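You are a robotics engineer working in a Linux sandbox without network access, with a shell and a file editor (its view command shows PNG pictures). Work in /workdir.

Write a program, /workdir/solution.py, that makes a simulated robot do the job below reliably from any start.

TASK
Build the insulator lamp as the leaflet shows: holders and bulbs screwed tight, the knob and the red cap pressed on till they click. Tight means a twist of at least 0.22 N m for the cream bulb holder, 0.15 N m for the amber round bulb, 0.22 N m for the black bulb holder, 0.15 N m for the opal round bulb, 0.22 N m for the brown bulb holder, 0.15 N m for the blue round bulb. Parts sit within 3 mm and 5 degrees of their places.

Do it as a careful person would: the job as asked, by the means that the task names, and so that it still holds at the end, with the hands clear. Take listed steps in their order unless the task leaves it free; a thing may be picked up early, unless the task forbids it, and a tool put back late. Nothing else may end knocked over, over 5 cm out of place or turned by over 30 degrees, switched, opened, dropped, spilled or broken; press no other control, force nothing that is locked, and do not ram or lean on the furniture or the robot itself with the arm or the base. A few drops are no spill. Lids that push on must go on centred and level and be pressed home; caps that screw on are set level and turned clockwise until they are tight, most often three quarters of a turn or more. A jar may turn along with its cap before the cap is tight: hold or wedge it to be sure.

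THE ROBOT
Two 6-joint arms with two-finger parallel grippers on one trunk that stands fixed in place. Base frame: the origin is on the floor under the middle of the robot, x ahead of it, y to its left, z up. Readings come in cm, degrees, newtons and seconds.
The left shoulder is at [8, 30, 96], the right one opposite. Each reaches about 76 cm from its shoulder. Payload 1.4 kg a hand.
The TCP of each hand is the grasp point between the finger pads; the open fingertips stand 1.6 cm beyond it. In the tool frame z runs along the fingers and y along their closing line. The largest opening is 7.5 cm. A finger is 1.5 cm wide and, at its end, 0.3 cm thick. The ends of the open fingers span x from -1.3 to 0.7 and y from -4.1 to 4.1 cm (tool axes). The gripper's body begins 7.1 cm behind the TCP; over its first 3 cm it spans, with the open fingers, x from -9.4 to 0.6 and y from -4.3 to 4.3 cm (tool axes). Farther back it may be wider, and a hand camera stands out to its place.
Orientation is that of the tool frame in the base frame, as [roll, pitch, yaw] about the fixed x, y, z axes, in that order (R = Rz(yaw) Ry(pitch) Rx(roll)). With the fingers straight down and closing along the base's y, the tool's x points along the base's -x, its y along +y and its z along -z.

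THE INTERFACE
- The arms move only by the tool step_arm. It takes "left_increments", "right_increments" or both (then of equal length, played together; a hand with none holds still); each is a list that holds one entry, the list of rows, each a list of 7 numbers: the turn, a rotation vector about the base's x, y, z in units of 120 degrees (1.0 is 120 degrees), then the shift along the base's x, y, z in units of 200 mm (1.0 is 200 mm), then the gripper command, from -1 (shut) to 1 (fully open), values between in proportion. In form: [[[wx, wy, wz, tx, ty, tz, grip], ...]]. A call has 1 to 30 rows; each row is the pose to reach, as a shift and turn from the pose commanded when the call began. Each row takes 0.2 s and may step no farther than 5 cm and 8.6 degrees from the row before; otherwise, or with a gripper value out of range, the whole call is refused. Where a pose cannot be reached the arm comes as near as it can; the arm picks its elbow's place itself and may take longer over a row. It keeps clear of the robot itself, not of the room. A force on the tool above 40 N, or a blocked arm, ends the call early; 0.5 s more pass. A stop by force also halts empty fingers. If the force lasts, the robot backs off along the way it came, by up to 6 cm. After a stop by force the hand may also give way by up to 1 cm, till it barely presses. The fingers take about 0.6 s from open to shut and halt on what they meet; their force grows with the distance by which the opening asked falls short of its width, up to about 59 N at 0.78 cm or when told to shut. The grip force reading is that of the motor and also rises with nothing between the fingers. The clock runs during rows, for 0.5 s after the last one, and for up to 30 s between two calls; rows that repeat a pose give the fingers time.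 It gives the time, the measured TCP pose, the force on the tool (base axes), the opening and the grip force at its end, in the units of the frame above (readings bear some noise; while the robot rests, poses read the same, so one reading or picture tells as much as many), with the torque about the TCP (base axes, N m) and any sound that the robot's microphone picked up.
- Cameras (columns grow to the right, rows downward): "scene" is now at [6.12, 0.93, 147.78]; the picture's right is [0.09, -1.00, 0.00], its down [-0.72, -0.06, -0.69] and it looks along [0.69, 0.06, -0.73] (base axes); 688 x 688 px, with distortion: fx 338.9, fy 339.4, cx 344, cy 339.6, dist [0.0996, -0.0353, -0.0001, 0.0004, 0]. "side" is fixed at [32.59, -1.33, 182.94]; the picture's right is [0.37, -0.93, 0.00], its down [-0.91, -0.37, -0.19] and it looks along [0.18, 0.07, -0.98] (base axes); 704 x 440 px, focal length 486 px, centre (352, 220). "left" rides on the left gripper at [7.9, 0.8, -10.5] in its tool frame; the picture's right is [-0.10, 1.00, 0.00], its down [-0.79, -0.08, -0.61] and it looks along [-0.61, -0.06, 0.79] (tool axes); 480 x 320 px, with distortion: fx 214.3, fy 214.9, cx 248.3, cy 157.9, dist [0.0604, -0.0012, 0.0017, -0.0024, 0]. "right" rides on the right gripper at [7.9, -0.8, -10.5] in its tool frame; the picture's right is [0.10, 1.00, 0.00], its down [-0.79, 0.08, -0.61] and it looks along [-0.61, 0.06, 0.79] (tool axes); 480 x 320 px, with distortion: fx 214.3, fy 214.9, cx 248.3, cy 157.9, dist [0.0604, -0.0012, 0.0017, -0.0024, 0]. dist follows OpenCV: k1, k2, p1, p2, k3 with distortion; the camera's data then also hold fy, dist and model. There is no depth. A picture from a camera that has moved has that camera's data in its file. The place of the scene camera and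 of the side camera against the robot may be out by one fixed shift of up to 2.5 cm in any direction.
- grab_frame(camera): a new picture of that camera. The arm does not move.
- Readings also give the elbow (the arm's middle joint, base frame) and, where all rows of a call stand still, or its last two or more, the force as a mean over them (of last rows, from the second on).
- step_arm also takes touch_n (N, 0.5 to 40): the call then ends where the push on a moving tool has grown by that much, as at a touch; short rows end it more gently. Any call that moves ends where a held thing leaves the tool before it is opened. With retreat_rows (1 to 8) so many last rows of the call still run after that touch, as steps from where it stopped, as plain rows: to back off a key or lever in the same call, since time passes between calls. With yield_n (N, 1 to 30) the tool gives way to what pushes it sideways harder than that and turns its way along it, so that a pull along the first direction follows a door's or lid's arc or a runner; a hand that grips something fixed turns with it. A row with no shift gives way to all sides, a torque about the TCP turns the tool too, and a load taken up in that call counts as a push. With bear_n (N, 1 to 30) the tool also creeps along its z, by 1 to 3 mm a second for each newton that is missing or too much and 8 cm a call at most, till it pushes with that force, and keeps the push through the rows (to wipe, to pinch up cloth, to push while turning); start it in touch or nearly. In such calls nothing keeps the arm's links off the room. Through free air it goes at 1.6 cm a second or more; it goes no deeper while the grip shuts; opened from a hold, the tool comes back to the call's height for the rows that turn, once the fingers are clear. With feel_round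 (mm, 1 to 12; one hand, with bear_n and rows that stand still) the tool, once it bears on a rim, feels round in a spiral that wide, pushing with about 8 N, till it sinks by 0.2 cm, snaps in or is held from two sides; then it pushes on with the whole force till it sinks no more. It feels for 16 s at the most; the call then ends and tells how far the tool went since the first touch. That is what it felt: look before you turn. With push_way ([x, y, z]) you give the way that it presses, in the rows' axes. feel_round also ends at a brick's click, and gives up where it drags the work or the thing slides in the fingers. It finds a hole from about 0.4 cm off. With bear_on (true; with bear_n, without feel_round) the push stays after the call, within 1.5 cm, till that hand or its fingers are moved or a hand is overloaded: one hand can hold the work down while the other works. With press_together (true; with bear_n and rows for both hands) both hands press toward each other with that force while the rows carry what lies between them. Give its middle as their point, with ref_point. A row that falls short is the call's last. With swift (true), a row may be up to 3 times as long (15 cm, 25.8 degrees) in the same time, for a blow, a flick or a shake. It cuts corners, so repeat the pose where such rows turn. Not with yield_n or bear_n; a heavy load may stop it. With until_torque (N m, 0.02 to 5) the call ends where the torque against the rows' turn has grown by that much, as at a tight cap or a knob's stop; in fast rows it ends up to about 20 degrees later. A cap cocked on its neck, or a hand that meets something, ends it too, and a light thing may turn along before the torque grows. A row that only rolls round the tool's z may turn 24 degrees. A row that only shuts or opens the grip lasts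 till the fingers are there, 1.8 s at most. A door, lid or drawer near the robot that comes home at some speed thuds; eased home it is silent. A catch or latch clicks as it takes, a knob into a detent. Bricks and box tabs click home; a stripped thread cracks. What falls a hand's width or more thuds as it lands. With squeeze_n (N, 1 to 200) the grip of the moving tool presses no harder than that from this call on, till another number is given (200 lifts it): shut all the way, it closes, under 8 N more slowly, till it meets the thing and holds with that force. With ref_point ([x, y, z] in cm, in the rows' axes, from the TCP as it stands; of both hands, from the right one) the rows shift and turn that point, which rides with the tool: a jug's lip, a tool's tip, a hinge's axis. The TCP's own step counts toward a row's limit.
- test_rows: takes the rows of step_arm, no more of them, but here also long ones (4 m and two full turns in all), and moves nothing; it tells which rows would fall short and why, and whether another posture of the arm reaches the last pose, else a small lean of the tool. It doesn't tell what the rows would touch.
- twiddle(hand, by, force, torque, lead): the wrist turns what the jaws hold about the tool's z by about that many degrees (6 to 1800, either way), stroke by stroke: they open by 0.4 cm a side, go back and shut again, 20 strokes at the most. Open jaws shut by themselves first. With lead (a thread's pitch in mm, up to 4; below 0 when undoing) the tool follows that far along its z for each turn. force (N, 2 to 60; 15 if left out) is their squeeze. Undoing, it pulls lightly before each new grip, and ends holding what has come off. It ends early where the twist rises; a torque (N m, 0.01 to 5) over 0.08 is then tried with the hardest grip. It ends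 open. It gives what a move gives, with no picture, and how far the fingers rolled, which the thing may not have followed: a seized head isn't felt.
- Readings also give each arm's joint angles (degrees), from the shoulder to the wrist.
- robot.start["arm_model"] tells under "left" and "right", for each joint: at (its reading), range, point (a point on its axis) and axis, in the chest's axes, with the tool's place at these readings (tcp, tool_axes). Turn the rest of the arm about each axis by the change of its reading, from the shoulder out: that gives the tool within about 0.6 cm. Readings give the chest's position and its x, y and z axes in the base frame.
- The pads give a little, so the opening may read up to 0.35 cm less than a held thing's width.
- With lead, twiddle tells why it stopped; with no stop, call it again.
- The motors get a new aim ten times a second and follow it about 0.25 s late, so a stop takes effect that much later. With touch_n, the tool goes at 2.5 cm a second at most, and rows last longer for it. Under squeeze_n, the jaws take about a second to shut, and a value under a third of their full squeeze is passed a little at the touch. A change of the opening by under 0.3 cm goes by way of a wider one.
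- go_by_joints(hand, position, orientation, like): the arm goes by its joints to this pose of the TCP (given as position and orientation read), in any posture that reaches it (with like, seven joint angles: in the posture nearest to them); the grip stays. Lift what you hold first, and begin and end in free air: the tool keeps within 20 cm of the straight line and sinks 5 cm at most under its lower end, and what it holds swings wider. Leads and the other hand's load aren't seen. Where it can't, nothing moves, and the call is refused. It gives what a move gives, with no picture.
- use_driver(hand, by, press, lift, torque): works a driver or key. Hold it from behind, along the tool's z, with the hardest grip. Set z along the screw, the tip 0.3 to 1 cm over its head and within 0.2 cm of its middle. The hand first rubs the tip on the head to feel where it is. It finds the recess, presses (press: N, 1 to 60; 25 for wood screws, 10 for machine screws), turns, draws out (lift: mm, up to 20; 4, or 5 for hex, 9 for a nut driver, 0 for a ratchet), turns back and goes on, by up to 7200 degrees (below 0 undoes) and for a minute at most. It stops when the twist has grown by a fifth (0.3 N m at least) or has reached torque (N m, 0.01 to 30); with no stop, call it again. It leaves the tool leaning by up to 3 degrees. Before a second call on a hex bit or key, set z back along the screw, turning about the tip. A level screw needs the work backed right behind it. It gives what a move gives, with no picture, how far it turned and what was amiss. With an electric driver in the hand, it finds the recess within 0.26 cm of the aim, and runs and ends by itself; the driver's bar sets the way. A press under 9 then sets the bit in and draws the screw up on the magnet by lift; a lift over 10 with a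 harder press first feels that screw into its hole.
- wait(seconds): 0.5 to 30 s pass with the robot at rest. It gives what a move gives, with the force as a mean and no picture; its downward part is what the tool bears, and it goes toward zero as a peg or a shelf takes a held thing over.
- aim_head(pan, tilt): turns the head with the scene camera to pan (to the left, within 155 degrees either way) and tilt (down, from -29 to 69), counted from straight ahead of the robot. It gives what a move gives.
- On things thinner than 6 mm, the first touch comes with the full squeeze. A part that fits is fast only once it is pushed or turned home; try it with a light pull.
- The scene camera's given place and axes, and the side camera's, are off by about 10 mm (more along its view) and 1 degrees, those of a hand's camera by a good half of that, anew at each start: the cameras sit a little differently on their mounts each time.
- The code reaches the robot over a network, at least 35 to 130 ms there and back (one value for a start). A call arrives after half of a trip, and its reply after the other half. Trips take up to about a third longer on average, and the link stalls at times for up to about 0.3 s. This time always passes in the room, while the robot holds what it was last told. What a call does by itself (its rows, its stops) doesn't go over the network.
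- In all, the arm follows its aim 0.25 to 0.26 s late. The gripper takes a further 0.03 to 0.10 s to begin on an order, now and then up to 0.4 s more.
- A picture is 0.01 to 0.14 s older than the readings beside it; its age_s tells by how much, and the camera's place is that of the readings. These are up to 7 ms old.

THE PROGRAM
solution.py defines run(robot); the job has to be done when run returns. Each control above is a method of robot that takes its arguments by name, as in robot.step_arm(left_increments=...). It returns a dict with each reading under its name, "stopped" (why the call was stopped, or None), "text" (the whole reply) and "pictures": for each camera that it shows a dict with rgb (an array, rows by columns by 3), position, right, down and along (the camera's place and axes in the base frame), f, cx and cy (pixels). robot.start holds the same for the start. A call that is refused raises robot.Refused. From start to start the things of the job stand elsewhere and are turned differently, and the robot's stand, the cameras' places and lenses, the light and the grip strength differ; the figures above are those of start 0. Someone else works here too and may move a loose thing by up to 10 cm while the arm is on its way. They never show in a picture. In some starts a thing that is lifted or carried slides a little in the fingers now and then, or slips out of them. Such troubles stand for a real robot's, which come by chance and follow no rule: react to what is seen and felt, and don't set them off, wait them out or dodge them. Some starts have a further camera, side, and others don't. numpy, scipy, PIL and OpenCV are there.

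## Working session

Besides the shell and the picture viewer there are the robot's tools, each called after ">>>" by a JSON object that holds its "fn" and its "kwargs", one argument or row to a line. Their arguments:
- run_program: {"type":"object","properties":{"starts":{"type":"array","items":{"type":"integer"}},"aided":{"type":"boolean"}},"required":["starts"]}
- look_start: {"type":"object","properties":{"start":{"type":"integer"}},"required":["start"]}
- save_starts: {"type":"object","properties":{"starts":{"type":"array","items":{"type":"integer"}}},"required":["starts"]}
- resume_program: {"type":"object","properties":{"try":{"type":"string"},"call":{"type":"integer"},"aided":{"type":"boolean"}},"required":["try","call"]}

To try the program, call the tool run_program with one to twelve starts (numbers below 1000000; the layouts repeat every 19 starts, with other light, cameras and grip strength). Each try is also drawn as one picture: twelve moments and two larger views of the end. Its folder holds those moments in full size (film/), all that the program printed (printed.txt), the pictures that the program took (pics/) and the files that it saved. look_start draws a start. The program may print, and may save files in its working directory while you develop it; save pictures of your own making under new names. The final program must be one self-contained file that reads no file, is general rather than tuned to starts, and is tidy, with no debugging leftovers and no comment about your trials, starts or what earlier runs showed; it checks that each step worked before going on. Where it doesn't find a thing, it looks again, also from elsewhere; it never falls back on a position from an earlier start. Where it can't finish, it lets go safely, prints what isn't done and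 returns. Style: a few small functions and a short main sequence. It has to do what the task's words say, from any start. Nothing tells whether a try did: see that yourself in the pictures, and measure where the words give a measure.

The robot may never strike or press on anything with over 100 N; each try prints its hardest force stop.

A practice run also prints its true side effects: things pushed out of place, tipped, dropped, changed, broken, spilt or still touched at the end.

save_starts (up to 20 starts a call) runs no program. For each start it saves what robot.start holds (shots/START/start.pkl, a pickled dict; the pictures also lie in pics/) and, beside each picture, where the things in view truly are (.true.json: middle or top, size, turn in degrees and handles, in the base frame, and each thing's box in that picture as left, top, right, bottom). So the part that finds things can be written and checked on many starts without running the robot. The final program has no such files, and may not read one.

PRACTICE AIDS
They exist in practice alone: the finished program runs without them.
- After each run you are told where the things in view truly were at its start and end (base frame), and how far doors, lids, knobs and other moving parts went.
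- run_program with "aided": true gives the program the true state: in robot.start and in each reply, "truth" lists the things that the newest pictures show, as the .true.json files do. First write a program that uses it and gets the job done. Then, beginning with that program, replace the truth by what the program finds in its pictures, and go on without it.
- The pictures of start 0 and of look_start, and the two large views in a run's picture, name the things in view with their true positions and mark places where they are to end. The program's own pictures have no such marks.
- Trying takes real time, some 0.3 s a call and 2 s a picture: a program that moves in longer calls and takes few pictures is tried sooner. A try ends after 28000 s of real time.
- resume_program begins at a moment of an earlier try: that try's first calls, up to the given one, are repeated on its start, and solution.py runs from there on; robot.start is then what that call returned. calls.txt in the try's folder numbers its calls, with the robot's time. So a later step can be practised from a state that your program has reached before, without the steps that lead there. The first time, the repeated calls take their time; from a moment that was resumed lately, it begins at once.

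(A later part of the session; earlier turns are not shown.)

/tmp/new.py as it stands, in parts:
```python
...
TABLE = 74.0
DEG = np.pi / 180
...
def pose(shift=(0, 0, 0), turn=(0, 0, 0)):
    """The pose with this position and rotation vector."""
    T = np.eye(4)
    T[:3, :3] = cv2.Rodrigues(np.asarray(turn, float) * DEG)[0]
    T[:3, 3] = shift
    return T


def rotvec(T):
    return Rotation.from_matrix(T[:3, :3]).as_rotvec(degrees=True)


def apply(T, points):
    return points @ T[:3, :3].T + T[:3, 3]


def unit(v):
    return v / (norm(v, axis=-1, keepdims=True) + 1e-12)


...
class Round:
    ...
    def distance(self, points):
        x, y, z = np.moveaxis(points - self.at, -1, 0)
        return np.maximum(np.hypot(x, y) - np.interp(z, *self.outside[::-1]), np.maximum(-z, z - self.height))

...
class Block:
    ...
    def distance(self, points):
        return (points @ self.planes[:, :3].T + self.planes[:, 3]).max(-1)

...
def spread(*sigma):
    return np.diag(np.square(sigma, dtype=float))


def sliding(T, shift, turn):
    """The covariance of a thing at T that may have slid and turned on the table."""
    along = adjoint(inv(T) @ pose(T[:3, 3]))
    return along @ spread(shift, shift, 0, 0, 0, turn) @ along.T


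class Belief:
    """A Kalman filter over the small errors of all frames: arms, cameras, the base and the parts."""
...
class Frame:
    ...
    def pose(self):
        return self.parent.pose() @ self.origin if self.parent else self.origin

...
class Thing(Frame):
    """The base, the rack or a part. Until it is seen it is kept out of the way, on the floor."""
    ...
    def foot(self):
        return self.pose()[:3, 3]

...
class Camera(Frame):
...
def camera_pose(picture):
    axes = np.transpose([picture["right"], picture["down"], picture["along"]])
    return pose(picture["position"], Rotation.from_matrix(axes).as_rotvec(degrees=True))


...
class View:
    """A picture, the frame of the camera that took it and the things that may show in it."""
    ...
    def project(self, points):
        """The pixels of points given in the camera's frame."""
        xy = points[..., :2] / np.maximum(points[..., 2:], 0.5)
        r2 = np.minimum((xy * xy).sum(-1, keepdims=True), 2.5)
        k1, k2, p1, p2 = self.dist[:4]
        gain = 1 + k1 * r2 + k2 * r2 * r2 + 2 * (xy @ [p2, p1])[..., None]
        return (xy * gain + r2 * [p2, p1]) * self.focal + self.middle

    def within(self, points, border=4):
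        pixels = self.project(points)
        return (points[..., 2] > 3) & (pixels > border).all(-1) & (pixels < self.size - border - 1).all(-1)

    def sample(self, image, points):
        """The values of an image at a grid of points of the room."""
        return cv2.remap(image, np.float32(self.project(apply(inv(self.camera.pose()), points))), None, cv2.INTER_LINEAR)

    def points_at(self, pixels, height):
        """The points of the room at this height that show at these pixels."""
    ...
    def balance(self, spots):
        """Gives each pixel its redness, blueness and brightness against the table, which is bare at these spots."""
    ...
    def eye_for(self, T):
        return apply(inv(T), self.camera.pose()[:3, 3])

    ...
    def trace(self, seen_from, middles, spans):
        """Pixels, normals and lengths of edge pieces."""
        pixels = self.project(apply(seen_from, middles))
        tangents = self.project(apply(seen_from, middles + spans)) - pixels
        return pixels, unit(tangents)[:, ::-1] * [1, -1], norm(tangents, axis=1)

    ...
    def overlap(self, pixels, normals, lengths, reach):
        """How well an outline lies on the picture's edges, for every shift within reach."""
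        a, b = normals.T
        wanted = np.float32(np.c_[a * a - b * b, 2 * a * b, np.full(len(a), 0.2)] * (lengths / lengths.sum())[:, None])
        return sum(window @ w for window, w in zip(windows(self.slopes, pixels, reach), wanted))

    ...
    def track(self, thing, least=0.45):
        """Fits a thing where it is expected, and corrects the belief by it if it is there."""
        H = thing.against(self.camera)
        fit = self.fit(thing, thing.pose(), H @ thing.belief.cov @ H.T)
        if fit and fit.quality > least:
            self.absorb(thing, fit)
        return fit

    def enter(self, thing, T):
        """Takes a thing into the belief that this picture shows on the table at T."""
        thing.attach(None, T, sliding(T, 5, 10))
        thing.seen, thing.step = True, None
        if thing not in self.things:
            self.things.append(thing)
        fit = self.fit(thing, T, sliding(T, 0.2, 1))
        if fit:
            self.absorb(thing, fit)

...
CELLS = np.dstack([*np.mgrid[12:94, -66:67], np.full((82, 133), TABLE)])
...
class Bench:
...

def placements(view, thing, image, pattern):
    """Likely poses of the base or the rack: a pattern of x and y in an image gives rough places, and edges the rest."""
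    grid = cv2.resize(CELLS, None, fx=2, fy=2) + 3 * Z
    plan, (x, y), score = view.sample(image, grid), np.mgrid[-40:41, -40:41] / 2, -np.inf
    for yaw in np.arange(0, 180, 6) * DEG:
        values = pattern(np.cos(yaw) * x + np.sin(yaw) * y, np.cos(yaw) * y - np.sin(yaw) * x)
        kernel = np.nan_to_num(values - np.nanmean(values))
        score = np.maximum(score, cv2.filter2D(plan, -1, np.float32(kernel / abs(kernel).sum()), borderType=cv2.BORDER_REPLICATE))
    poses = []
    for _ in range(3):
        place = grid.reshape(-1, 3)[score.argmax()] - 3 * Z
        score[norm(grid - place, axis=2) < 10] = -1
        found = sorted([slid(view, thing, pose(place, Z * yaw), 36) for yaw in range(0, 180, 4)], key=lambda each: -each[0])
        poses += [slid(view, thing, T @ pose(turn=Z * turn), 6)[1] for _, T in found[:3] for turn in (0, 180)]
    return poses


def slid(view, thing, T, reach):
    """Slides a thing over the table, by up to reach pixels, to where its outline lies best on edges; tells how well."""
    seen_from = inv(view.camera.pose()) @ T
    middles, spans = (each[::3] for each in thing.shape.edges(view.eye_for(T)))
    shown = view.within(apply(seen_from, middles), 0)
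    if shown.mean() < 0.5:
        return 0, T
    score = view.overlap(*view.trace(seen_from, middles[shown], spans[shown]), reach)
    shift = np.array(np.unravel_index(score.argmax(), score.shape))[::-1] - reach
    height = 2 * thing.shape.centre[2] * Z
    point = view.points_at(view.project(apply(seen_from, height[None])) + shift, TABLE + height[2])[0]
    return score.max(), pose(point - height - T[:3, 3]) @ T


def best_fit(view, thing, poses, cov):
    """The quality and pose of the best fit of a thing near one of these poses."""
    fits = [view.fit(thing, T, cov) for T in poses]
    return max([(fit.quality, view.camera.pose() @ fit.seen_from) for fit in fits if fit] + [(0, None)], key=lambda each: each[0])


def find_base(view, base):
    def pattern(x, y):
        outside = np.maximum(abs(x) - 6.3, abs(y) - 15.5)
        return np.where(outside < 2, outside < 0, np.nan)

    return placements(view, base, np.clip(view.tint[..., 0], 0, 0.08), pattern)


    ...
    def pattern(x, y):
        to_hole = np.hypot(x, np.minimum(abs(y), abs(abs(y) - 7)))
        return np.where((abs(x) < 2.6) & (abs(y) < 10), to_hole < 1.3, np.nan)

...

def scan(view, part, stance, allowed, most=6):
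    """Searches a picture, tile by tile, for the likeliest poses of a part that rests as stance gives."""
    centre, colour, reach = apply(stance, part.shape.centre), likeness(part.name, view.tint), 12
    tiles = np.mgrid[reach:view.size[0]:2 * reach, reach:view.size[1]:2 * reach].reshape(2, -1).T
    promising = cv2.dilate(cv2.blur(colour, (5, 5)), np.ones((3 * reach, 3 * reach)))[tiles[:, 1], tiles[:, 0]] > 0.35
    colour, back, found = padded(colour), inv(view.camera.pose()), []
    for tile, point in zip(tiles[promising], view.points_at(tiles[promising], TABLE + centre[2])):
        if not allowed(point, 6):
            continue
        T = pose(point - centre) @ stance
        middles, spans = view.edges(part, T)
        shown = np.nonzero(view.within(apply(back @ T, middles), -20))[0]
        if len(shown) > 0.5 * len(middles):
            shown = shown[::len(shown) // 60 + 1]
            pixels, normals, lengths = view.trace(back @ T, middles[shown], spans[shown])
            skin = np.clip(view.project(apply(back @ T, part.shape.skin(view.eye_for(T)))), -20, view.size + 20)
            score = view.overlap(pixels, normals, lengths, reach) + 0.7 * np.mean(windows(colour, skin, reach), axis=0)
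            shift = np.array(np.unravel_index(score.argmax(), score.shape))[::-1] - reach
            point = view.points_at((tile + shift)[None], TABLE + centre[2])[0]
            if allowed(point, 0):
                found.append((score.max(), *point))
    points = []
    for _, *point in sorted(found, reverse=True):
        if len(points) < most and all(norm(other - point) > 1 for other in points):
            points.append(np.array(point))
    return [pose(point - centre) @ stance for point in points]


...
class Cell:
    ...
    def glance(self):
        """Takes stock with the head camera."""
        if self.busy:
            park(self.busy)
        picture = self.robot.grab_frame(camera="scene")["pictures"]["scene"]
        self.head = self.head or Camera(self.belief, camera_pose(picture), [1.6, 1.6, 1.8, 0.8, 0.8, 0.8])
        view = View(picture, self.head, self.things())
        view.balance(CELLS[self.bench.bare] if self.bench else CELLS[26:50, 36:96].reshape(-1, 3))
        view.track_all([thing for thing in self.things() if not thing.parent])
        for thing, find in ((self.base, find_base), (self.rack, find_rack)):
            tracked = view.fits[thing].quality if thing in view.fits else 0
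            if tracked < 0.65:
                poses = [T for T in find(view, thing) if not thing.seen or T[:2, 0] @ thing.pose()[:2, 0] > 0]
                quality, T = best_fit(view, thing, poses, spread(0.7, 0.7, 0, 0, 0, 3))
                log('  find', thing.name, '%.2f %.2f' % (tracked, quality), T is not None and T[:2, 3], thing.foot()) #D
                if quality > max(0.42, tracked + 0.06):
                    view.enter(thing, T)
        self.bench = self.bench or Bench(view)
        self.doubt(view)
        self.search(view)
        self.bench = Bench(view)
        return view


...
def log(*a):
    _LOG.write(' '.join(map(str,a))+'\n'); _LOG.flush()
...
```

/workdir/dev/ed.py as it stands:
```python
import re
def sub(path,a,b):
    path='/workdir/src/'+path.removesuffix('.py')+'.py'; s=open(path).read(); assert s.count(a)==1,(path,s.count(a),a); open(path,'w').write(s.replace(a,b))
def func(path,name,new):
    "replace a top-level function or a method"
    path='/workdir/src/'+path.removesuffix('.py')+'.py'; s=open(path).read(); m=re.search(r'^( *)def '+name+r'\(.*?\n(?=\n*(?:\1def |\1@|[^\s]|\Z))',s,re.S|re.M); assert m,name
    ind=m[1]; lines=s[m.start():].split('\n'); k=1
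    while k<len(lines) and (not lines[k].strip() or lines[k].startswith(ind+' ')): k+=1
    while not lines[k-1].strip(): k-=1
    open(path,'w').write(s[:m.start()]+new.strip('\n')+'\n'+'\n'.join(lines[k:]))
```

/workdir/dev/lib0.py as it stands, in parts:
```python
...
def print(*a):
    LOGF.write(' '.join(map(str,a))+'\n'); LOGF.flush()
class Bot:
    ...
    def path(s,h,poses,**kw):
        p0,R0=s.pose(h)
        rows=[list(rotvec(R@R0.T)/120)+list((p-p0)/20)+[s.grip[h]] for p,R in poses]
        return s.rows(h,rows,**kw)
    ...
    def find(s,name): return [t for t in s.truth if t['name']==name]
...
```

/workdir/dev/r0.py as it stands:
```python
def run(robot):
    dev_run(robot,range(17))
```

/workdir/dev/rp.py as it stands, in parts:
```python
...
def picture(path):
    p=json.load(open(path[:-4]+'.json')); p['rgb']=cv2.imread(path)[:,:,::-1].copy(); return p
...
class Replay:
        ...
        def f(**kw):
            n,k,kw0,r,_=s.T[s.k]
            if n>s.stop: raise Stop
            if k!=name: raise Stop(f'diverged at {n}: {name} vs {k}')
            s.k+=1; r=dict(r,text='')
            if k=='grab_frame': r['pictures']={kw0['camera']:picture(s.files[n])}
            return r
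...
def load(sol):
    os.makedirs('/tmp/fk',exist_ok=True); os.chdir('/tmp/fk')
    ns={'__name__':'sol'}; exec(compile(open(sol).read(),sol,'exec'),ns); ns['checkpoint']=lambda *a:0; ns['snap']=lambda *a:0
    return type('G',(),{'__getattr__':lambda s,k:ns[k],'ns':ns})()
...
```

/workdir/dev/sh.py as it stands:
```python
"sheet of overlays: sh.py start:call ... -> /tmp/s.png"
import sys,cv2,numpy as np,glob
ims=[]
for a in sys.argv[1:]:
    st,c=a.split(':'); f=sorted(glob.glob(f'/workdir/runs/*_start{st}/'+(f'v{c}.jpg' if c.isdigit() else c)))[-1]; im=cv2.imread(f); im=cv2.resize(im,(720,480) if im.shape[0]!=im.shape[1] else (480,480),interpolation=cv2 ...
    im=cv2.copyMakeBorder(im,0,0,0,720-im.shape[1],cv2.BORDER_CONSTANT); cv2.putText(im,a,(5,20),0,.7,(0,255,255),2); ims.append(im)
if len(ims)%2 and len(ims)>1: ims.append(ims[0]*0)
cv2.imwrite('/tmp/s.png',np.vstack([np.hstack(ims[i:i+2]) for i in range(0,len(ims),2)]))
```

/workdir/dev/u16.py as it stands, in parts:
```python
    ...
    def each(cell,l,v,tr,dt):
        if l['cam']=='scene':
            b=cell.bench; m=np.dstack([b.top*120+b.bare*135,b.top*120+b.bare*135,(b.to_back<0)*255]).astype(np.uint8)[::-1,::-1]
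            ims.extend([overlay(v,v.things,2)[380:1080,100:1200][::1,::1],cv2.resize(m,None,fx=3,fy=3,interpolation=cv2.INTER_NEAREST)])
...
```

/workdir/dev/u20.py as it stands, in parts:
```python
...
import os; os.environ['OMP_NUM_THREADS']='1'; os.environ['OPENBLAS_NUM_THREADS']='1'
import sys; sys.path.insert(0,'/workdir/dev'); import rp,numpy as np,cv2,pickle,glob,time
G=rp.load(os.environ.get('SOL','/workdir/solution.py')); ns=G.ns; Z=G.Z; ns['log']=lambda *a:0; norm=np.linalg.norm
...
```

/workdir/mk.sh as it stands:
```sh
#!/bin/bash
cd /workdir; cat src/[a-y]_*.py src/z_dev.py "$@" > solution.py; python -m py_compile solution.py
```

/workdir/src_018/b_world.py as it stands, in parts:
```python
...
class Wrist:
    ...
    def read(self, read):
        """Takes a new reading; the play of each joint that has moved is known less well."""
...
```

```bash
cd /workdir && cat > /tmp/e.py <<'E'
import sys; sys.path.insert(0,'/workdir/dev')
from ed import *
func('c_find','placements','''def placements(view, thing, image, pattern):
    """Likely poses of the base or the rack: where a pattern of x and y matches an image, and where edges lie near there."""
    grid, yaws = cv2.resize(CELLS, None, fx=2, fy=2), np.arange(0, 180, 4)
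    plan, (x, y), scores, poses = view.sample(image, grid + 3 * Z), np.mgrid[-40:41, -40:41] / 2, [], []
    for yaw in yaws * DEG:
        values = pattern(np.cos(yaw) * x + np.sin(yaw) * y, np.cos(yaw) * y - np.sin(yaw) * x)
        kernel = np.nan_to_num(values - np.nanmean(values))
        scores.append(cv2.filter2D(plan, -1, np.float32(kernel / abs(kernel).sum()), borderType=cv2.BORDER_REPLICATE))
    scores = np.array(scores)
    for _ in range(3):
        k, i, j = np.unravel_index(scores.argmax(), scores.shape)
        scores[:, norm(grid - grid[i, j], axis=2) < 10] = -1
        found = sorted([slid(view, thing, pose(grid[i, j], Z * yaw)) for yaw in yaws], key=lambda each: -each[0])
        poses += [pose(grid[i, j] + X * shift, Z * yaws[k]) for shift in (0, 1.5)] + [T for _, T in found[:3]]
    return [T @ pose(turn=Z * turn) for T in poses for turn in (0, 180)]
''')
func('c_find','slid','''def slid(view, thing, T):
    """How well the outline of a box near T can lie on the edges of a picture, and at what pose."""
    seen_from, top, reach = inv(view.camera.pose()) @ T, 2 * thing.shape.centre[2] * Z, 30
    middles, spans = (each[::3] for each in thing.shape.pieces)
    shown = view.within(apply(seen_from, middles), 0)
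    if shown.mean() < 0.5:
        return 0, T
    score = view.overlap(*view.trace(seen_from, middles[shown], spans[shown]), reach)
    point = view.points_at(view.project(apply(seen_from, top[None])) + peak(score), TABLE + top[2])[0]
    return score.max(), pose(point - top - T[:3, 3]) @ T
''')
sub('c_find','''def placements(''','''def peak(score):
    """Where the best score of a square window lies, from its middle."""
    return np.array(np.unravel_index(score.argmax(), score.shape))[::-1] - len(score) // 2


def placements(''')
sub('c_find','''            shift = np.array(np.unravel_index(score.argmax(), score.shape))[::-1] - reach
            point = view.points_at((tile + shift)[None], TABLE + centre[2])[0]''','''            point = view.points_at((tile + peak(score))[None], TABLE + centre[2])[0]''')
sub('c_find','np.clip(view.tint[..., 0], 0, 0.08)','np.clip(view.tint[..., 0], -0.02, 0.08)')
sub('b_world','''        fit = self.fit(thing, T, sliding(T, 0.2, 1))
''','''        depth = np.r_[unit(self.eye_for(T)) * 0.12 * thing.shape.extent, 0, 0, 0]
        fit = self.fit(thing, T, sliding(T, 0.2, 1) + np.outer(depth, depth))
''')
sub('g_cell','''        for thing, find in ((self.base, find_base), (self.rack, find_rack)):
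            tracked = view.fits[thing].quality if thing in view.fits else 0
            if tracked < 0.65:
                poses = [T for T in find(view, thing) if not thing.seen or T[:2, 0] @ thing.pose()[:2, 0] > 0]
                quality, T = best_fit(view, thing, poses, spread(0.7, 0.7, 0, 0, 0, 3))
                log('  find', thing.name, '%.2f %.2f' % (tracked, quality), T is not None and T[:2, 3], thing.foot()) #D
                if quality > max(0.42, tracked + 0.06):
                    view.enter(thing, T)
''','''        locate(view, self.base, find_base, self.rack)
        locate(view, self.rack, find_rack, self.base)
''')
sub('c_find','''def scan(''','''def locate(view, thing, find, other):
    """Searches the head's picture for the base or the rack, unless it shows well where it is thought to be."""
    tracked = view.fits[thing].quality if thing in view.fits else 0
    if tracked < 0.65:
        poses = [T for T in find(view, thing) if other.shape.distance(apply(inv(other.pose()) @ T, Z)) > 2
                 and (not thing.seen or T[:2, 0] @ thing.pose()[:2, 0] > 0)]
        quality, T = best_fit(view, thing, poses, spread(0.7, 0.7, 0.3 if thing.seen else 1.5, 0, 0, 3))
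        log('  find', thing.name, '%.2f %.2f' % (tracked, quality), T is not None and T[:3, 3], thing.foot()) #D
        if quality > max(0.5, tracked + 0.06):
            T[:3, 3] = view.points_at(view.project(apply(inv(view.camera.pose()), T[None, :3, 3])), TABLE)[0]
            view.enter(thing, T)


def scan(''')
E
python /tmp/e.py && ./mk.sh dev/r0.py && cp solution.py /tmp/new.py && cat > dev/u22.py <<'E'
"base finder check on recorded first scene pictures, against the truth"
import sys,time; sys.path.insert(0,'/workdir/dev')
from rp import *
G=load(sys.argv[1]); L=[]; G.ns['log']=lambda *a:L.append(a[2][5:])
def cases():
    for run in sorted(glob.glob('/workdir/runs/01[468]_start*')):
        R=Replay(run); yield run[-12:],picture(R.files[4]),R.start['truth']
    for d in sorted(glob.glob('/workdir/shots/*')):
        s=pickle.load(open(d+'/start.pkl','rb')); yield d[-9:],s['pictures']['scene'],json.load(open(glob.glob(d+'/pics/*scene.true.json')[0]))
for name,p,truth in list(cases())[int(sys.argv[2])::2]:
    if isinstance(truth,dict): truth=[v for v in truth.values() if isinstance(v,list)][0]
    t=[t for t in truth if 'base' in t['name']][0]; B=G.Belief(); del L[:]
    view=G.View(p,G.Camera(B,G.camera_pose(p),[1.6,1.6,1.8,.8,.8,.8]),[]); view.balance(G.CELLS[26:50,36:96].reshape(-1,3))
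    base,rack=G.Thing(B,'base',G.BASE),G.Thing(B,'rack',G.RACK); t0=time.time()
    G.locate(view,base,G.find_base,rack); G.locate(view,rack,G.find_rack,base); t1=time.time()
    yaw=[v for k,v in t.items() if 'turn' in k or 'yaw' in k][0]; f=view.track(base)
    print(name,*L,'then %.2f'%(f.quality if f else 0),'err',base.foot()[:2]-t['centre'][:2],'%.0f'%((G.rotvec(base.pose())[2]-yaw-90+180)%360-180),'rack',G.apply(np.linalg.inv(base.pose()),rack.foot())[:2].round(),'%.1fs'%(t1-t0),flush=True)
E
export OMP_NUM_THREADS=1 OPENBLAS_NUM_THREADS=1; (timeout 550 python dev/u22.py /tmp/new.py 0 > /tmp/u22a.txt 2>&1 & timeout 550 python dev/u22.py /tmp/new.py 1 > /tmp/u22b.txt 2>&1; wait); sort /tmp/u22a.txt /tmp/u22b.txt | cut -c2-
```

```text
014_start29 0.82 0.75 then 0.83 err [-0.13  0.97] 1 rack [  0. -32.] 1.6s
014_start30 0.87 0.76 then 0.87 err [-1.24 -1.27] -0 rack [ -0. -29.] 1.5s
014_start31 0.84 0.68 then 0.83 err [-0.11 -1.27] -1 rack [ -3. -29.] 1.4s
014_start32 0.85 0.70 then 0.85 err [0.77 1.25] 0 rack [ -0. -29.] 1.5s
014_start33 0.87 0.72 then 0.87 err [ 0.43 -1.23] -1 rack [ -2. -29.] 1.6s
014_start34 0.85 0.70 then 0.85 err [-1.16 -1.31] -1 rack [ -9. -28.] 1.4s
014_start35 0.85 0.66 then 0.85 err [1.79 0.04] -0 rack [ -2. -28.] 1.9s
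014_start36 0.85 0.79 then 0.85 err [-0.47  0.32] -0 rack [ -6. -33.] 1.5s
014_start37 0.87 0.75 then 0.87 err [-0.26  0.24] -0 rack [-2. 28.] 1.4s
014_start38 0.78 0.72 then 0.80 err [0.49 0.51] -1 rack [ -0. -29.] 1.5s
016_start39 0.84 0.74 then 0.86 err [-0.23  1.12] 0 rack [ 6. 28.] 1.4s
016_start40 0.84 0.76 then 0.85 err [0.36 1.35] 1 rack [ -1. -30.] 1.4s
016_start41 0.85 0.74 then 0.86 err [-0.65  0.49] -1 rack [ -0. -29.] 1.5s
016_start42 0.87 0.72 then 0.87 err [-0.17  0.13] -0 rack [  4. -30.] 1.5s
016_start43 0.85 0.74 then 0.86 err [-1.16  0.11] -0 rack [  1. -30.] 1.6s
016_start44 0.79 0.77 then 0.84 err [1.99 0.31] 0 rack [  3. -30.] 1.5s
016_start45 0.86 0.69 then 0.87 err [2.  1.9] 1 rack [  4. -29.] 1.4s
016_start46 0.83 0.74 then 0.85 err [-0.62 -1.33] -0 rack [ -0. -29.] 1.5s
016_start49 0.86 0.72 then 0.86 err [-0.17 -0.78] -0 rack [ -0. -29.] 1.5s
016_start50 0.86 0.69 then 0.86 err [-0.76  0.95] 0 rack [ -3. -29.] 1.4s
016_start51 0.83 0.72 then 0.83 err [0.24 0.08] 0 rack [ -0. -29.] 1.5s
016_start57 0.82 0.72 then 0.83 err [ 1.99 -1.18] -0 rack [ -0. -29.] 1.5s
shots/10 0.72 0.57 then 0.73 err [-1.46  2.93] 1 rack [ -0. -33.] 1.5s
shots/11 0.85 0.70 then 0.86 err [ 0.99 -0.11] -0 rack [ -0. -29.] 1.5s
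shots/12 0.72 0.38 then 0.75 err [ 0.09 -0.6 ] 2 rack [-54.  -4.] 1.4s
shots/13 0.85 0.78 then 0.85 err [ 0.75 -0.19] -1 rack [ -0. -29.] 1.5s
shots/14 0.83 0.71 then 0.85 err [ 1.2  -1.46] -1 rack [ -2. -28.] 1.6s
shots/15 0.48 0.36 then 0.05 err [-56.7  -0.4] -10 rack [0. 0.] 1.5s
shots/16 0.45 0.37 then 0.05 err [-52.8   1. ] -3 rack [0. 0.] 1.5s
shots/17 0.67 0.41 then 0.68 err [0.75 0.75] -2 rack [-52. -13.] 1.5s
shots/18 0.63 0.42 then 0.66 err [-0.99  0.65] -1 rack [50. 10.] 1.4s
shots/43 0.78 0.72 then 0.79 err [-1.03  0.12] -0 rack [  1. -30.] 1.6s
shots/44 0.67 0.39 then 0.70 err [2.4  0.06] 0 rack [-65. -29.] 1.5s
shots/50 0.45 0.41 then 0.05 err [-53.4  -4.8] 1 rack [0. 0.] 1.5s
shots/51 0.73 0.67 then 0.77 err [0.33 0.47] 0 rack [ -0. -29.] 1.6s
shots/57 0.84 0.71 then 0.85 err [ 2.13 -1.13] -0 rack [ -0. -29.] 1.7s
shots/62 0.88 0.74 then 0.89 err [ 0.04 -1.9 ] -1 rack [  1. -30.] 1.7s
shots/63 0.85 0.75 then 0.85 err [-0.76  1.1 ] -1 rack [  3. -31.] 1.6s
shots/69 0.78 0.33 then 0.78 err [0.19 0.75] 0 rack [-54.  -6.] 1.6s
shots/70 0.81 0.70 then 0.82 err [ 0.27 -0.52] -1 rack [ -0. -29.] 2.1s
shots/76 0.81 0.75 then 0.82 err [-1.79 -0.45] -1 rack [ -0. -29.] 1.8s
shots/81 0.87 0.73 then 0.88 err [ 1.17 -0.71] -0 rack [  1. -30.] 1.9s
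shots/82 0.44 0.75 then 0.06 err [-67.6 -10.9] 15 rack [ 63. -16.] 1.7s
shots/88 0.37 0.54 then 0.06 err [-53.4  -4.8] 1 rack [ 49. -23.] 1.8s
shots/89 0.76 0.77 then 0.77 err [-0.27  0.89] -1 rack [ -0. -29.] 1.6s
shots/95 0.78 0.78 then 0.80 err [-1.41  0.03] 0 rack [ -0. -29.] 1.6s
18_start133 0.73 0.67 then 0.78 err [ 0.94 -1.98] -0 rack [ -0. -29.] 1.5s
18_start134 0.79 0.71 then 0.86 err [-0.19  0.1 ] 1 rack [ 6. 28.] 1.5s
18_start138 0.84 0.63 then 0.86 err [ 1.44 -0.45] -0 rack [  1. -30.] 1.5s
18_start139 0.80 0.75 then 0.81 err [-0.41  0.34] 1 rack [  3. -30.] 1.5s
18_start141 0.84 0.81 then 0.88 err [1.46 0.06] 0 rack [ -0. -29.] 1.5s
18_start142 0.85 0.77 then 0.86 err [ 1.77 -0.04] -1 rack [ -0. -29.] 1.4s
18_start143 0.77 0.77 then 0.81 err [-0.87 -0.06] -0 rack [  0. -32.] 1.5s
18_start144 0.82 0.77 then 0.86 err [-0.75  2.01] 1 rack [ -0. -29.] 1.5s
18_start145 0.84 0.74 then 0.85 err [1.67 0.34] 1 rack [ -3. -29.] 1.3s
18_start146 0.85 0.76 then 0.86 err [0.42 0.71] -0 rack [ -0. -29.] 1.5s
18_start148 0.87 0.73 then 0.87 err [-0.   -0.44] 0 rack [ -9. -29.] 1.4s
18_start151 0.84 0.75 then 0.85 err [1.37 0.79] -0 rack [-2. 28.] 1.4s
/shots/0 0.86 0.72 then 0.87 err [-1.05  0.78] -0 rack [ -0. -29.] 1.5s
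/shots/1 0.67 0.68 then 0.69 err [0.08 1.72] -1 rack [ 6. 27.] 1.5s
/shots/2 0.85 0.77 then 0.88 err [-0.14 -0.71] -1 rack [ -1. -30.] 1.6s
/shots/3 0.71 0.41 then 0.71 err [ 0.05 -0.35] -2 rack [-48. -11.] 1.5s
/shots/4 0.68 0.47 then 0.68 err [ 1.23 -0.66] 1 rack [-47. -16.] 1.4s
/shots/5 0.71 0.42 then 0.74 err [-0.63 -2.66] -1 rack [-56.  -0.] 1.6s
/shots/6 0.84 0.36 then 0.84 err [-0.9   1.26] -0 rack [-61. -29.] 1.6s
/shots/7 0.70 0.43 then 0.71 err [0.04 0.  ] -0 rack [-52.   1.] 1.7s
/shots/8 0.85 0.76 then 0.85 err [ 2.88 -1.51] -1 rack [ -0. -29.] 2.0s
/shots/9 0.71 0.62 then 0.72 err [-0.66  1.64] 0 rack [ -0. -29.] 1.5s
hots/107 0.39 0.51 then 0.04 err [-53.4  -4.8] 1 rack [51.  3.] 1.5s
hots/108 0.81 0.73 then 0.82 err [-0.28  0.1 ] 1 rack [ -0. -29.] 1.5s
hots/127 0.74 0.34 then 0.75 err [1.42 0.19] -1 rack [-59.  -6.] 1.6s
```

```bash
cd /workdir && awk '/====== 11/,0' runs/018_start142/dbg.txt | cut -c1-200 | grep -v "sink\|probe" | head -40; python dev/sh.py 142:437 142:444 142:446 142:448
```

```text
====== 11 Step(name='cream holder', peg='short rod', seat=4.8) real 1397
CHECKPOINT 11 call 433 clock 765.7
PICK cream holder left [30.26 -8.69 74.  ] cost 0.05 tilt 30 yaw -62
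  look #435 q 0.55 m 0.74 s 1.00 [30.33 -8.63 74.  ] err[ 0.23 -0.43  0.  ] tilt 0 z 74.0 base err[ 0.27 -0.44] bk84 wi74 cs87 bc55 wi71 bb80 bc55 n12
  at [-0.11  0.03  0.1 ] 0.50 e96 #441 t784 F[-0.6 -0.8 -0.3] T[ 0.   -0.04  0.02] w4.94 g0.0
  held #444 q 0.52/0.56 moved [-0.15 -0.    0.02] [0.08 2.01] axis [ 1.5  -2.22] err[ 0.18 -0.47  0.08] tilt 1 z 79.6 base err[ 0.25 -0.46] bk75 cs90 wi75 bc56 bb50 wi67 bc57 n12
FIT Step(name='cream holder', peg='short rod', seat=4.8) cost 0.11 tilt 32 yaw -10
  SLID
  held #446 q 0.53/0.76 moved [-1.12  0.06  0.31] [ 0.42 26.63] axis [24.62 -5.14] err[ 0.4  -0.47 -0.05] tilt 3 z 87.0 base err[ 0.29 -0.47] bi68 gi59 sc31 wi63 bc77 bb81 bk79 wi80 cs72 bc60 n11
  held #448 q 0.56/0.58 moved [ 0.02  0.01 -0.01] [0.09 0.37] axis [ 0.85 -0.15] err[ 0.42 -0.55  0.02] tilt 28 z 83.9 base err[ 0.28 -0.56] bi55 gi60 wi80 bc50 bb73 wi90 n7
  lined up [-0.02 -0.01  0.36] #449 t797 F[-0.8 -0.2 -1. ] T[0.   0.   0.02] w3.67 g53.1
  held #459 q 0.57/0.60 moved [ 0.02 -0.   -0.  ] [0.08 0.24] axis [-1.67  0.42] err[ 0.42 -0.54 -0.04] tilt 31 z 83.1 base err[ 0.27 -0.59] bi63 gi57 sc61 wi74 bc64 bb72 n7
  started [0.9  0.21 0.69] #461 t830 F[-0.1  0.1 -0.7] T[-0.05 -0.03  0.05] w3.67 g53.2
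  pull 0.5093937917182245 #463 t832 F[-1.  -0.5 -1.4] T[-0.01 -0.03 -0.04] w3.67 g53.0
  look #467 q 0.14 m 0.05 s 0.78 [ 1.46 10.24  9.45] err[-7.14  6.14 10.05] tilt 89 z 73.3 base err[ 0.26 -0.6 ] ch14 gi75 sc94 wi65 wi84 bb69 bk97 cs79 bc64 n12
TROUBLE the cream holder did not stay where it was put 
TIGHTEN cream holder left cost 2.39 150 tilt 30 yaw 50
  look #474 q 0.16 m 0.11 s 1.00 [ 1.46 10.24  9.45] err[-7.    6.31 10.05] tilt 89 z 73.3 base err[ 0.37 -0.42] ch16 bi89 n2
TROUBLE the cream holder is not where it was 
TIGHTEN cream holder left cost 2.38 150 tilt 30 yaw 49
  look #481 q 0.11 m 0.08 s 1.00 [ 1.46 10.24  9.45] err[-6.95  6.43 10.05] tilt 89 z 73.3 base err[ 0.36 -0.29] ch11 bi96 n2
TROUBLE the cream holder is not where it was 
TIGHTEN cream holder left cost 2.38 150 tilt 30 yaw 49
  look #488 q 0.16 m 0.11 s 1.00 [ 1.46 10.24  9.45] err[-6.99  6.32 10.05] tilt 89 z 73.3 base err[ 0.33 -0.4 ] ch16 bi89 n2
TROUBLE the cream holder is not where it was 
TIGHTEN cream holder left cost 2.38 150 tilt 30 yaw 49
  unclear 0.51 #495 2
  look #497 q 0.16 m 0.11 s 1.00 [ 1.46 10.24  9.45] err[-6.99  6.31 10.05] tilt 89 z 73.3 base err[ 0.33 -0.41] ch16 bi90 n2
TROUBLE the cream holder is not where it was 
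TIGHTEN cream holder left cost 2.38 150 tilt 30 yaw 49
  unclear 0.51 #504 2
  unclear 0.51 #506 2
  look #508 q 0.16 m 0.10 s 1.00 [ 1.46 10.24  9.45] err[-6.99  6.33 10.05] tilt 89 z 73.3 base err[ 0.32 -0.39] ch16 bi87 n2
TROUBLE the cream holder is not where it was 
TIGHTEN cream holder left cost 2.38 150 tilt 30 yaw 49
  look #515 q 0.13 m 0.10 s 1.00 [ 1.46 10.24  9.45] err[-7.01  6.33 10.05] tilt 89 z 73.3 base err[ 0.31 -0.39] ch13 bi91 n2
TROUBLE the cream holder is not where it was 
TIGHTEN cream holder left cost 2.38 150 tilt 30 yaw 49
  unclear 0.49 #522 2
  unclear 0.51 #524 2Traceback (most recent call last):
  File "/workdir/dev/sh.py", line 5, in <module>
    st,c=a.split(':'); f=sorted(glob.glob(f'/workdir/runs/*_start{st}/'+(f'v{c}.jpg' if c.isdigit() else c)))[-1]; im=cv2.imread(f); im=cv2.resize(im,(720,480) if im.shape[0]!=im.shape[1] else (480,480),interpolation=cv2.INTER_AREA)
                         ~~~~~~~~~~~~~~~~~~~~~~~~~~~~~~~~~~~~~~~~~~~~~~~~~~~~~~~~~~~~~~~~~~~~~~~~~~~~~~~~~~~~^^^^
IndexError: list index out of range
```

```bash
cd /workdir && python dev/sh.py 142:444 142:446 142:448 142:459
```

```text
(no output)
```

View /tmp/s.png

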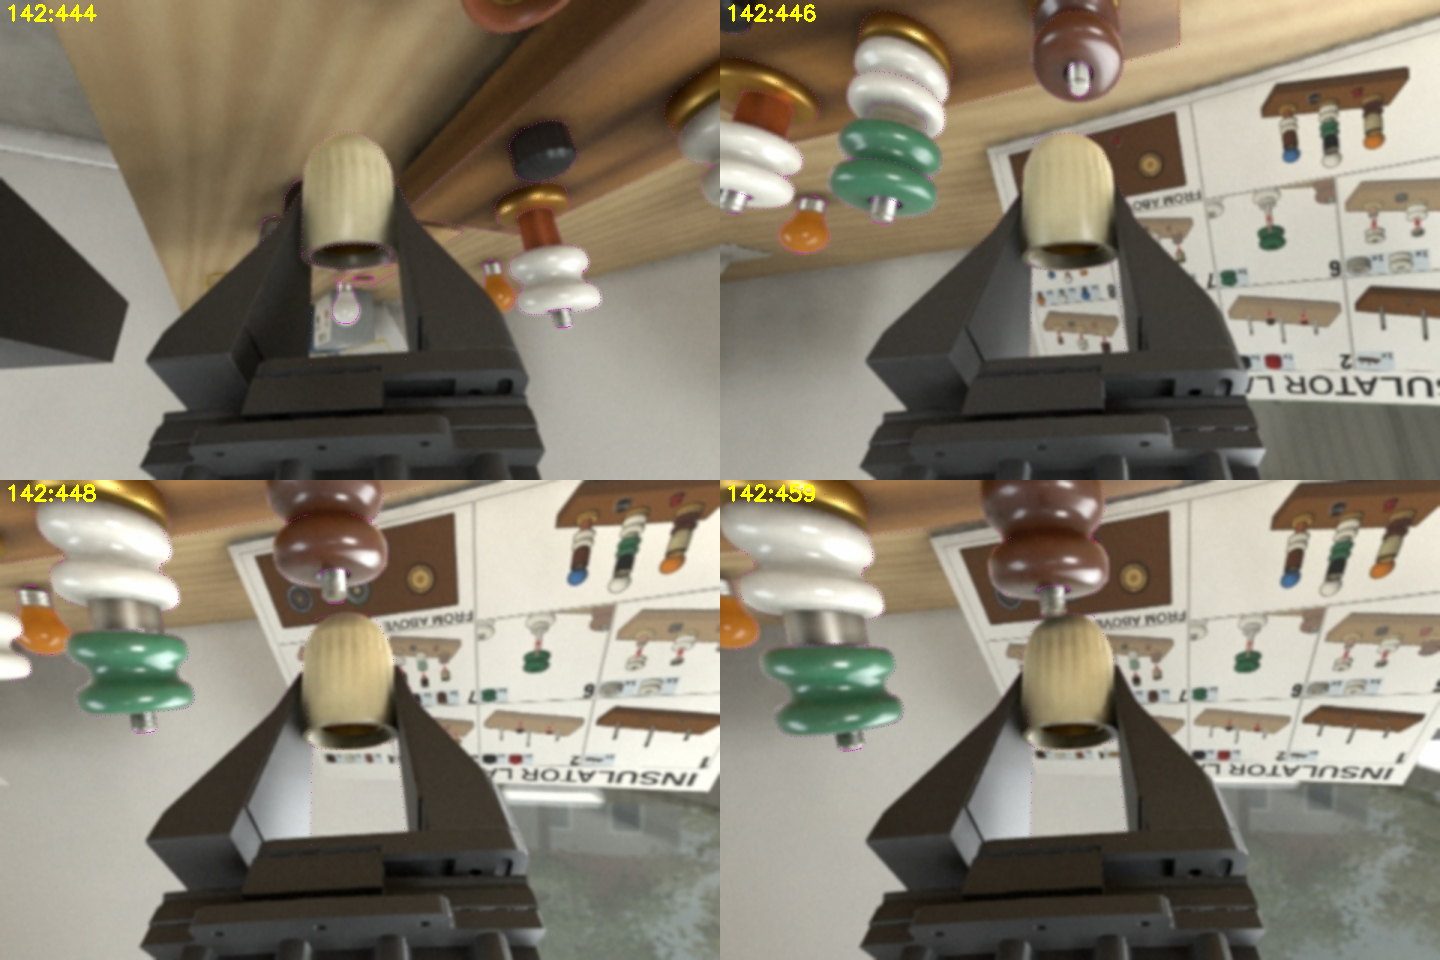

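```bash
cd /workdir && cat > /tmp/a.py <<'E'
import glob,re
def sq(s): return re.sub(r'\s+',' ',s).replace('[ ','[').replace(' ]',']')
pulls=[]
for f in sorted(glob.glob('/workdir/runs/018_start*/dbg.txt')):
    L=open(f).read().split('\n'); name=''; prev=''
    for i,l in enumerate(L):
        if l.startswith('PICK'): name=' '.join(l.split()[1:3])
        if l.startswith('  at'): prev=l.split(']')[1].split()[0]
        if l.startswith('  held'):
            if L[i-1].startswith('  SLID'): print(f[23:26],name,'prev',prev,sq(l.split('base err')[0])[5:125])
            prev=l.split()[3].split('/')[0]
        if l.startswith('  pull'): pulls.append(float(l.split()[1]))
print(sorted(round(p,2) for p in pulls))
print()
for f in sorted(glob.glob('/workdir/runs/018_start*/dbg.txt')):
    L=open(f).read().split('\n')
    for i,l in enumerate(L):
        if l.startswith('TROUBLE') and ('between' in l or 'not where' in l or 'room' in l) and f[23:26] not in ('141',) and not (f[23:26]=='133' and i>555) and not (f[23:26]=='142' and 'cream' in l):
            j=i
            while not L[j].startswith(('  look','  held')): j-=1
            print(f[23:26],l[8:],'|',sq(L[j])[:150])
E
python /tmp/a.py
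```

```text
133 brass cup prev 0.56  #130 q 0.61/0.77 moved [-0.19 -0.02 0.01] [0.25 -2.42] axis [-1.92 1.13] err[0.22 0.04 0.09] tilt 1 z 91.6 
133 brown insulator prev 0.65  #240 q 0.53/0.69 moved [-0.12 0. 0.06] [0.05 -3.45] axis [-3.81 0.99] err[0.17 0.12 -0.01] tilt 2 z 79.4 
134 blue bulb prev 0.65  #910 q 0.47/0.68 moved [-0.55 -0.11 0.23] [-1.57 7.92] axis [5.52 5.71] err[0.13 -0.1 0.21] tilt 2 z 93.6 
139 steel collar prev 0.67  #266 q 0.62/0.83 moved [-0.31 0.02 -0.12] [1.75 6.43] axis [6.42 3.69] err[-0.2 0.21 -0.07] tilt 1 z 79.3 
139 steel collar prev 0.73  #277 q 0.61/0.79 moved [-0.12 -0. -0.11] [-0.53 0.66] axis [0.85 0.13] err[-0.21 0.42 -0.26] tilt 6 z 83.0 
142 brass cup prev 0.50  #244 q 0.52/0.75 moved [0.08 0.04 -0.01] [3.54 4.65] axis [-5.69 1.28] err[0.22 -0.44 -0.1] tilt 3 z 78.2 
142 copper sleeve prev 0.74  #337 q 0.61/0.74 moved [0.02 -0.03 0.14] [-0.65 -3.69] axis [0.05 3.88] err[0.35 -0.54 -0.11] tilt 2 z 90.0 
142 cream holder prev 0.52  #446 q 0.53/0.76 moved [-1.12 0.06 0.31] [0.42 26.63] axis [24.62 -5.14] err[0.4 -0.47 -0.05] tilt 3 z 87.0 
144 brass cup prev 0.67  #121 q 0.54/0.74 moved [-0.22 -0.02 -0.01] [-0.3 -1.22] axis [0.05 0.29] err[-0.15 0.32 0.06] tilt 1 z 78.8 
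145 steel collar prev 0.76  #247 q 0.57/0.79 moved [-0.05 0.01 -0.08] [0.95 5.09] axis [3.41 3.2] err[0.11 0.37 0.06] tilt 2 z 80.7 
146 brown insulator prev 0.62  #339 q 0.46/0.64 moved [-0.22 0.08 0.06] [-0.12 -0.95] axis [-1.12 0.49] err[0.36 0.19 0.04] tilt 1 z 79.4 
146 opal bulb prev 0.80  #1111 q 0.56/0.84 moved [0.44 0.38 0.01] [4. -4.28] axis [-2.66 -4.72] err[0.47 0.28 0.09] tilt 4 z 79.6 
151 white insulator prev 0.55  #273 q 0.52/0.64 moved [-0.09 0.05 -0.02] [1.44 1.32] axis [2.76 0.35] err[0.14 0.33 0.08] tilt 1 z 79.4 
[-0.05, -0.04, -0.03, -0.02, -0.01, 0.0, -0.0, 0.01, 0.01, 0.01, 0.01, 0.02, 0.02, 0.02, 0.02, 0.02, 0.03, 0.03, 0.03, 0.03, 0.03, 0.04, 0.04, 0.04, 0.04, 0.04, 0.04, 0.04, 0.05, 0.05, 0.05, 0.05, 0.05, 0.05, 0.05, 0.06, 0.06, 0.06, 0.06, 0.06, 0.06, 0.07, 0.07, 0.07, 0.07, 0.07, 0.08, 0.08, 0.09, 0.1, 0.1, 0.1, 0.1, 0.1, 0.1, 0.11, 0.16, 0.16, 0.42, 0.51]

133 the opal bulb is not where it was  |  look #148 q 0.64 m 0.57 s 0.91 [52.33 8.32 74.] err[0.13 0.12 0.] tilt 0 z 74.0 base err[0.11 0.15] bk87 bb59 bc47 rc95 n12
133 the base is not where it was  |  held #170 q 0.68/0.68 moved [-0.01 -0.01 -0.] [-0.27 0.23] axis [-1.2 1.28] err[2.32 -0.89 3.72] tilt 4 z 86.8 base err[0.12 0.11] bb12 n3
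133 the opal bulb is not where it was  |  look #690 q 0.80 m 1.17 s 0.83 [51.36 -18. 74.] err[0.16 0.1 0.] tilt 0 z 74.0 base err[0.09 0.09] wi68 cs85 bc86 bk90 gi83 sc84 wi62 bh72 bc71 bb77 
134 the white insulator is not between the fingers  |  look #201 q 0.00 m 0.00 s 1.00 [43.13 22.19 74.] err[5.43 7.39 -0.01] tilt 0 z 74.0 base err[0.09 0.13] bc60 bk88 bb75 bc53 rc76 n6
138 the opal bulb is not where it was  |  look #36 q 0.05 m 0.01 s 0.56 [68.3 -20.92 74.] err[-2.5 8.28 1.9] tilt 78 z 72.2 base err[0.3 0.04] n3
138 the brass cup is not between the fingers  |  look #119 q 0.54 m 0.16 s 1.00 [38.25 20.4 74.] err[0.15 0.5 0.] tilt 0 z 74.0 base err[0.23 0.31] n6
139 the base is not where it was  |  held #1002 q 0.65/0.65 moved [0.03 0. 0.01] [0.01 -0.25] axis [-0.89 -0.1] err[0.18 0.56 0.16] tilt 2 z 96.3 base err[0.2 0.08] bh41 n1
142 the black knob is not between the fingers  |  look #147 q 0.93 m 0.20 s 1.00 [25.16 8.48 74.] bb64 n7
142 the brass cup is not between the fingers  |  look #211 q 0.54 m 0.14 s 1.00 [26.49 29.24 74.] err[0.29 -0.16 0.] tilt 0 z 74.0 base err[0.23 -0.5] n3
143 the brass cup is not between the fingers  |  look #247 q 0.58 m 0.15 s 0.95 [29.82 20.01 74.] err[-0.18 0.21 0.] tilt 0 z 74.0 base err[-0.18 0.07] bb88 bk69 n6
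144 there is too little room round the brown holder  |  look #582 q 0.65 m 0.92 s 0.82 [60.37 -37.85 74.] err[0.37 -0.25 0.] tilt 0 z 74.0 base err[0.11 0.09] n1
145 the steel collar is not between the fingers  |  look #224 q 0.55 m 0.21 s 1.00 [63.82 2.61 74.] err[0.32 0.51 -0.02] tilt 0 z 74.0 base err[0.12 0.48] bi71 bb69 n4
145 the copper sleeve is not where it was  |  look #319 q 0.17 m 0.10 s 1.00 [37.54 4.54 74.] err[-3.66 -3.06 -0.02] tilt 0 z 74.0 base err[0.18 0.43] bk84 bb58 bc63 wi79 bc60 bc67 bi64 n12
148 the blue bulb is not where it was  |  look #259 q 0.81 m 0.85 s 1.00 [34.35 -9.14 74.] err[0.15 0.06 -0.02] tilt 0 z 74.0 base err[0.11 -0.06] bk71 rc72 bb79 bc57 cs66 bc77 bi62 bc58 n15
148 the cream holder is not between the fingers  |  look #475 q 0.74 m 0.22 s 1.00 [1.44 10.22 9.04] err[0.28 -0.04 0.04] tilt 0 z 83.0 base err[0.14 -0.07] ch74 bi75 bc66 gi62 sc74 wi57 bc58 bb53 n8
```

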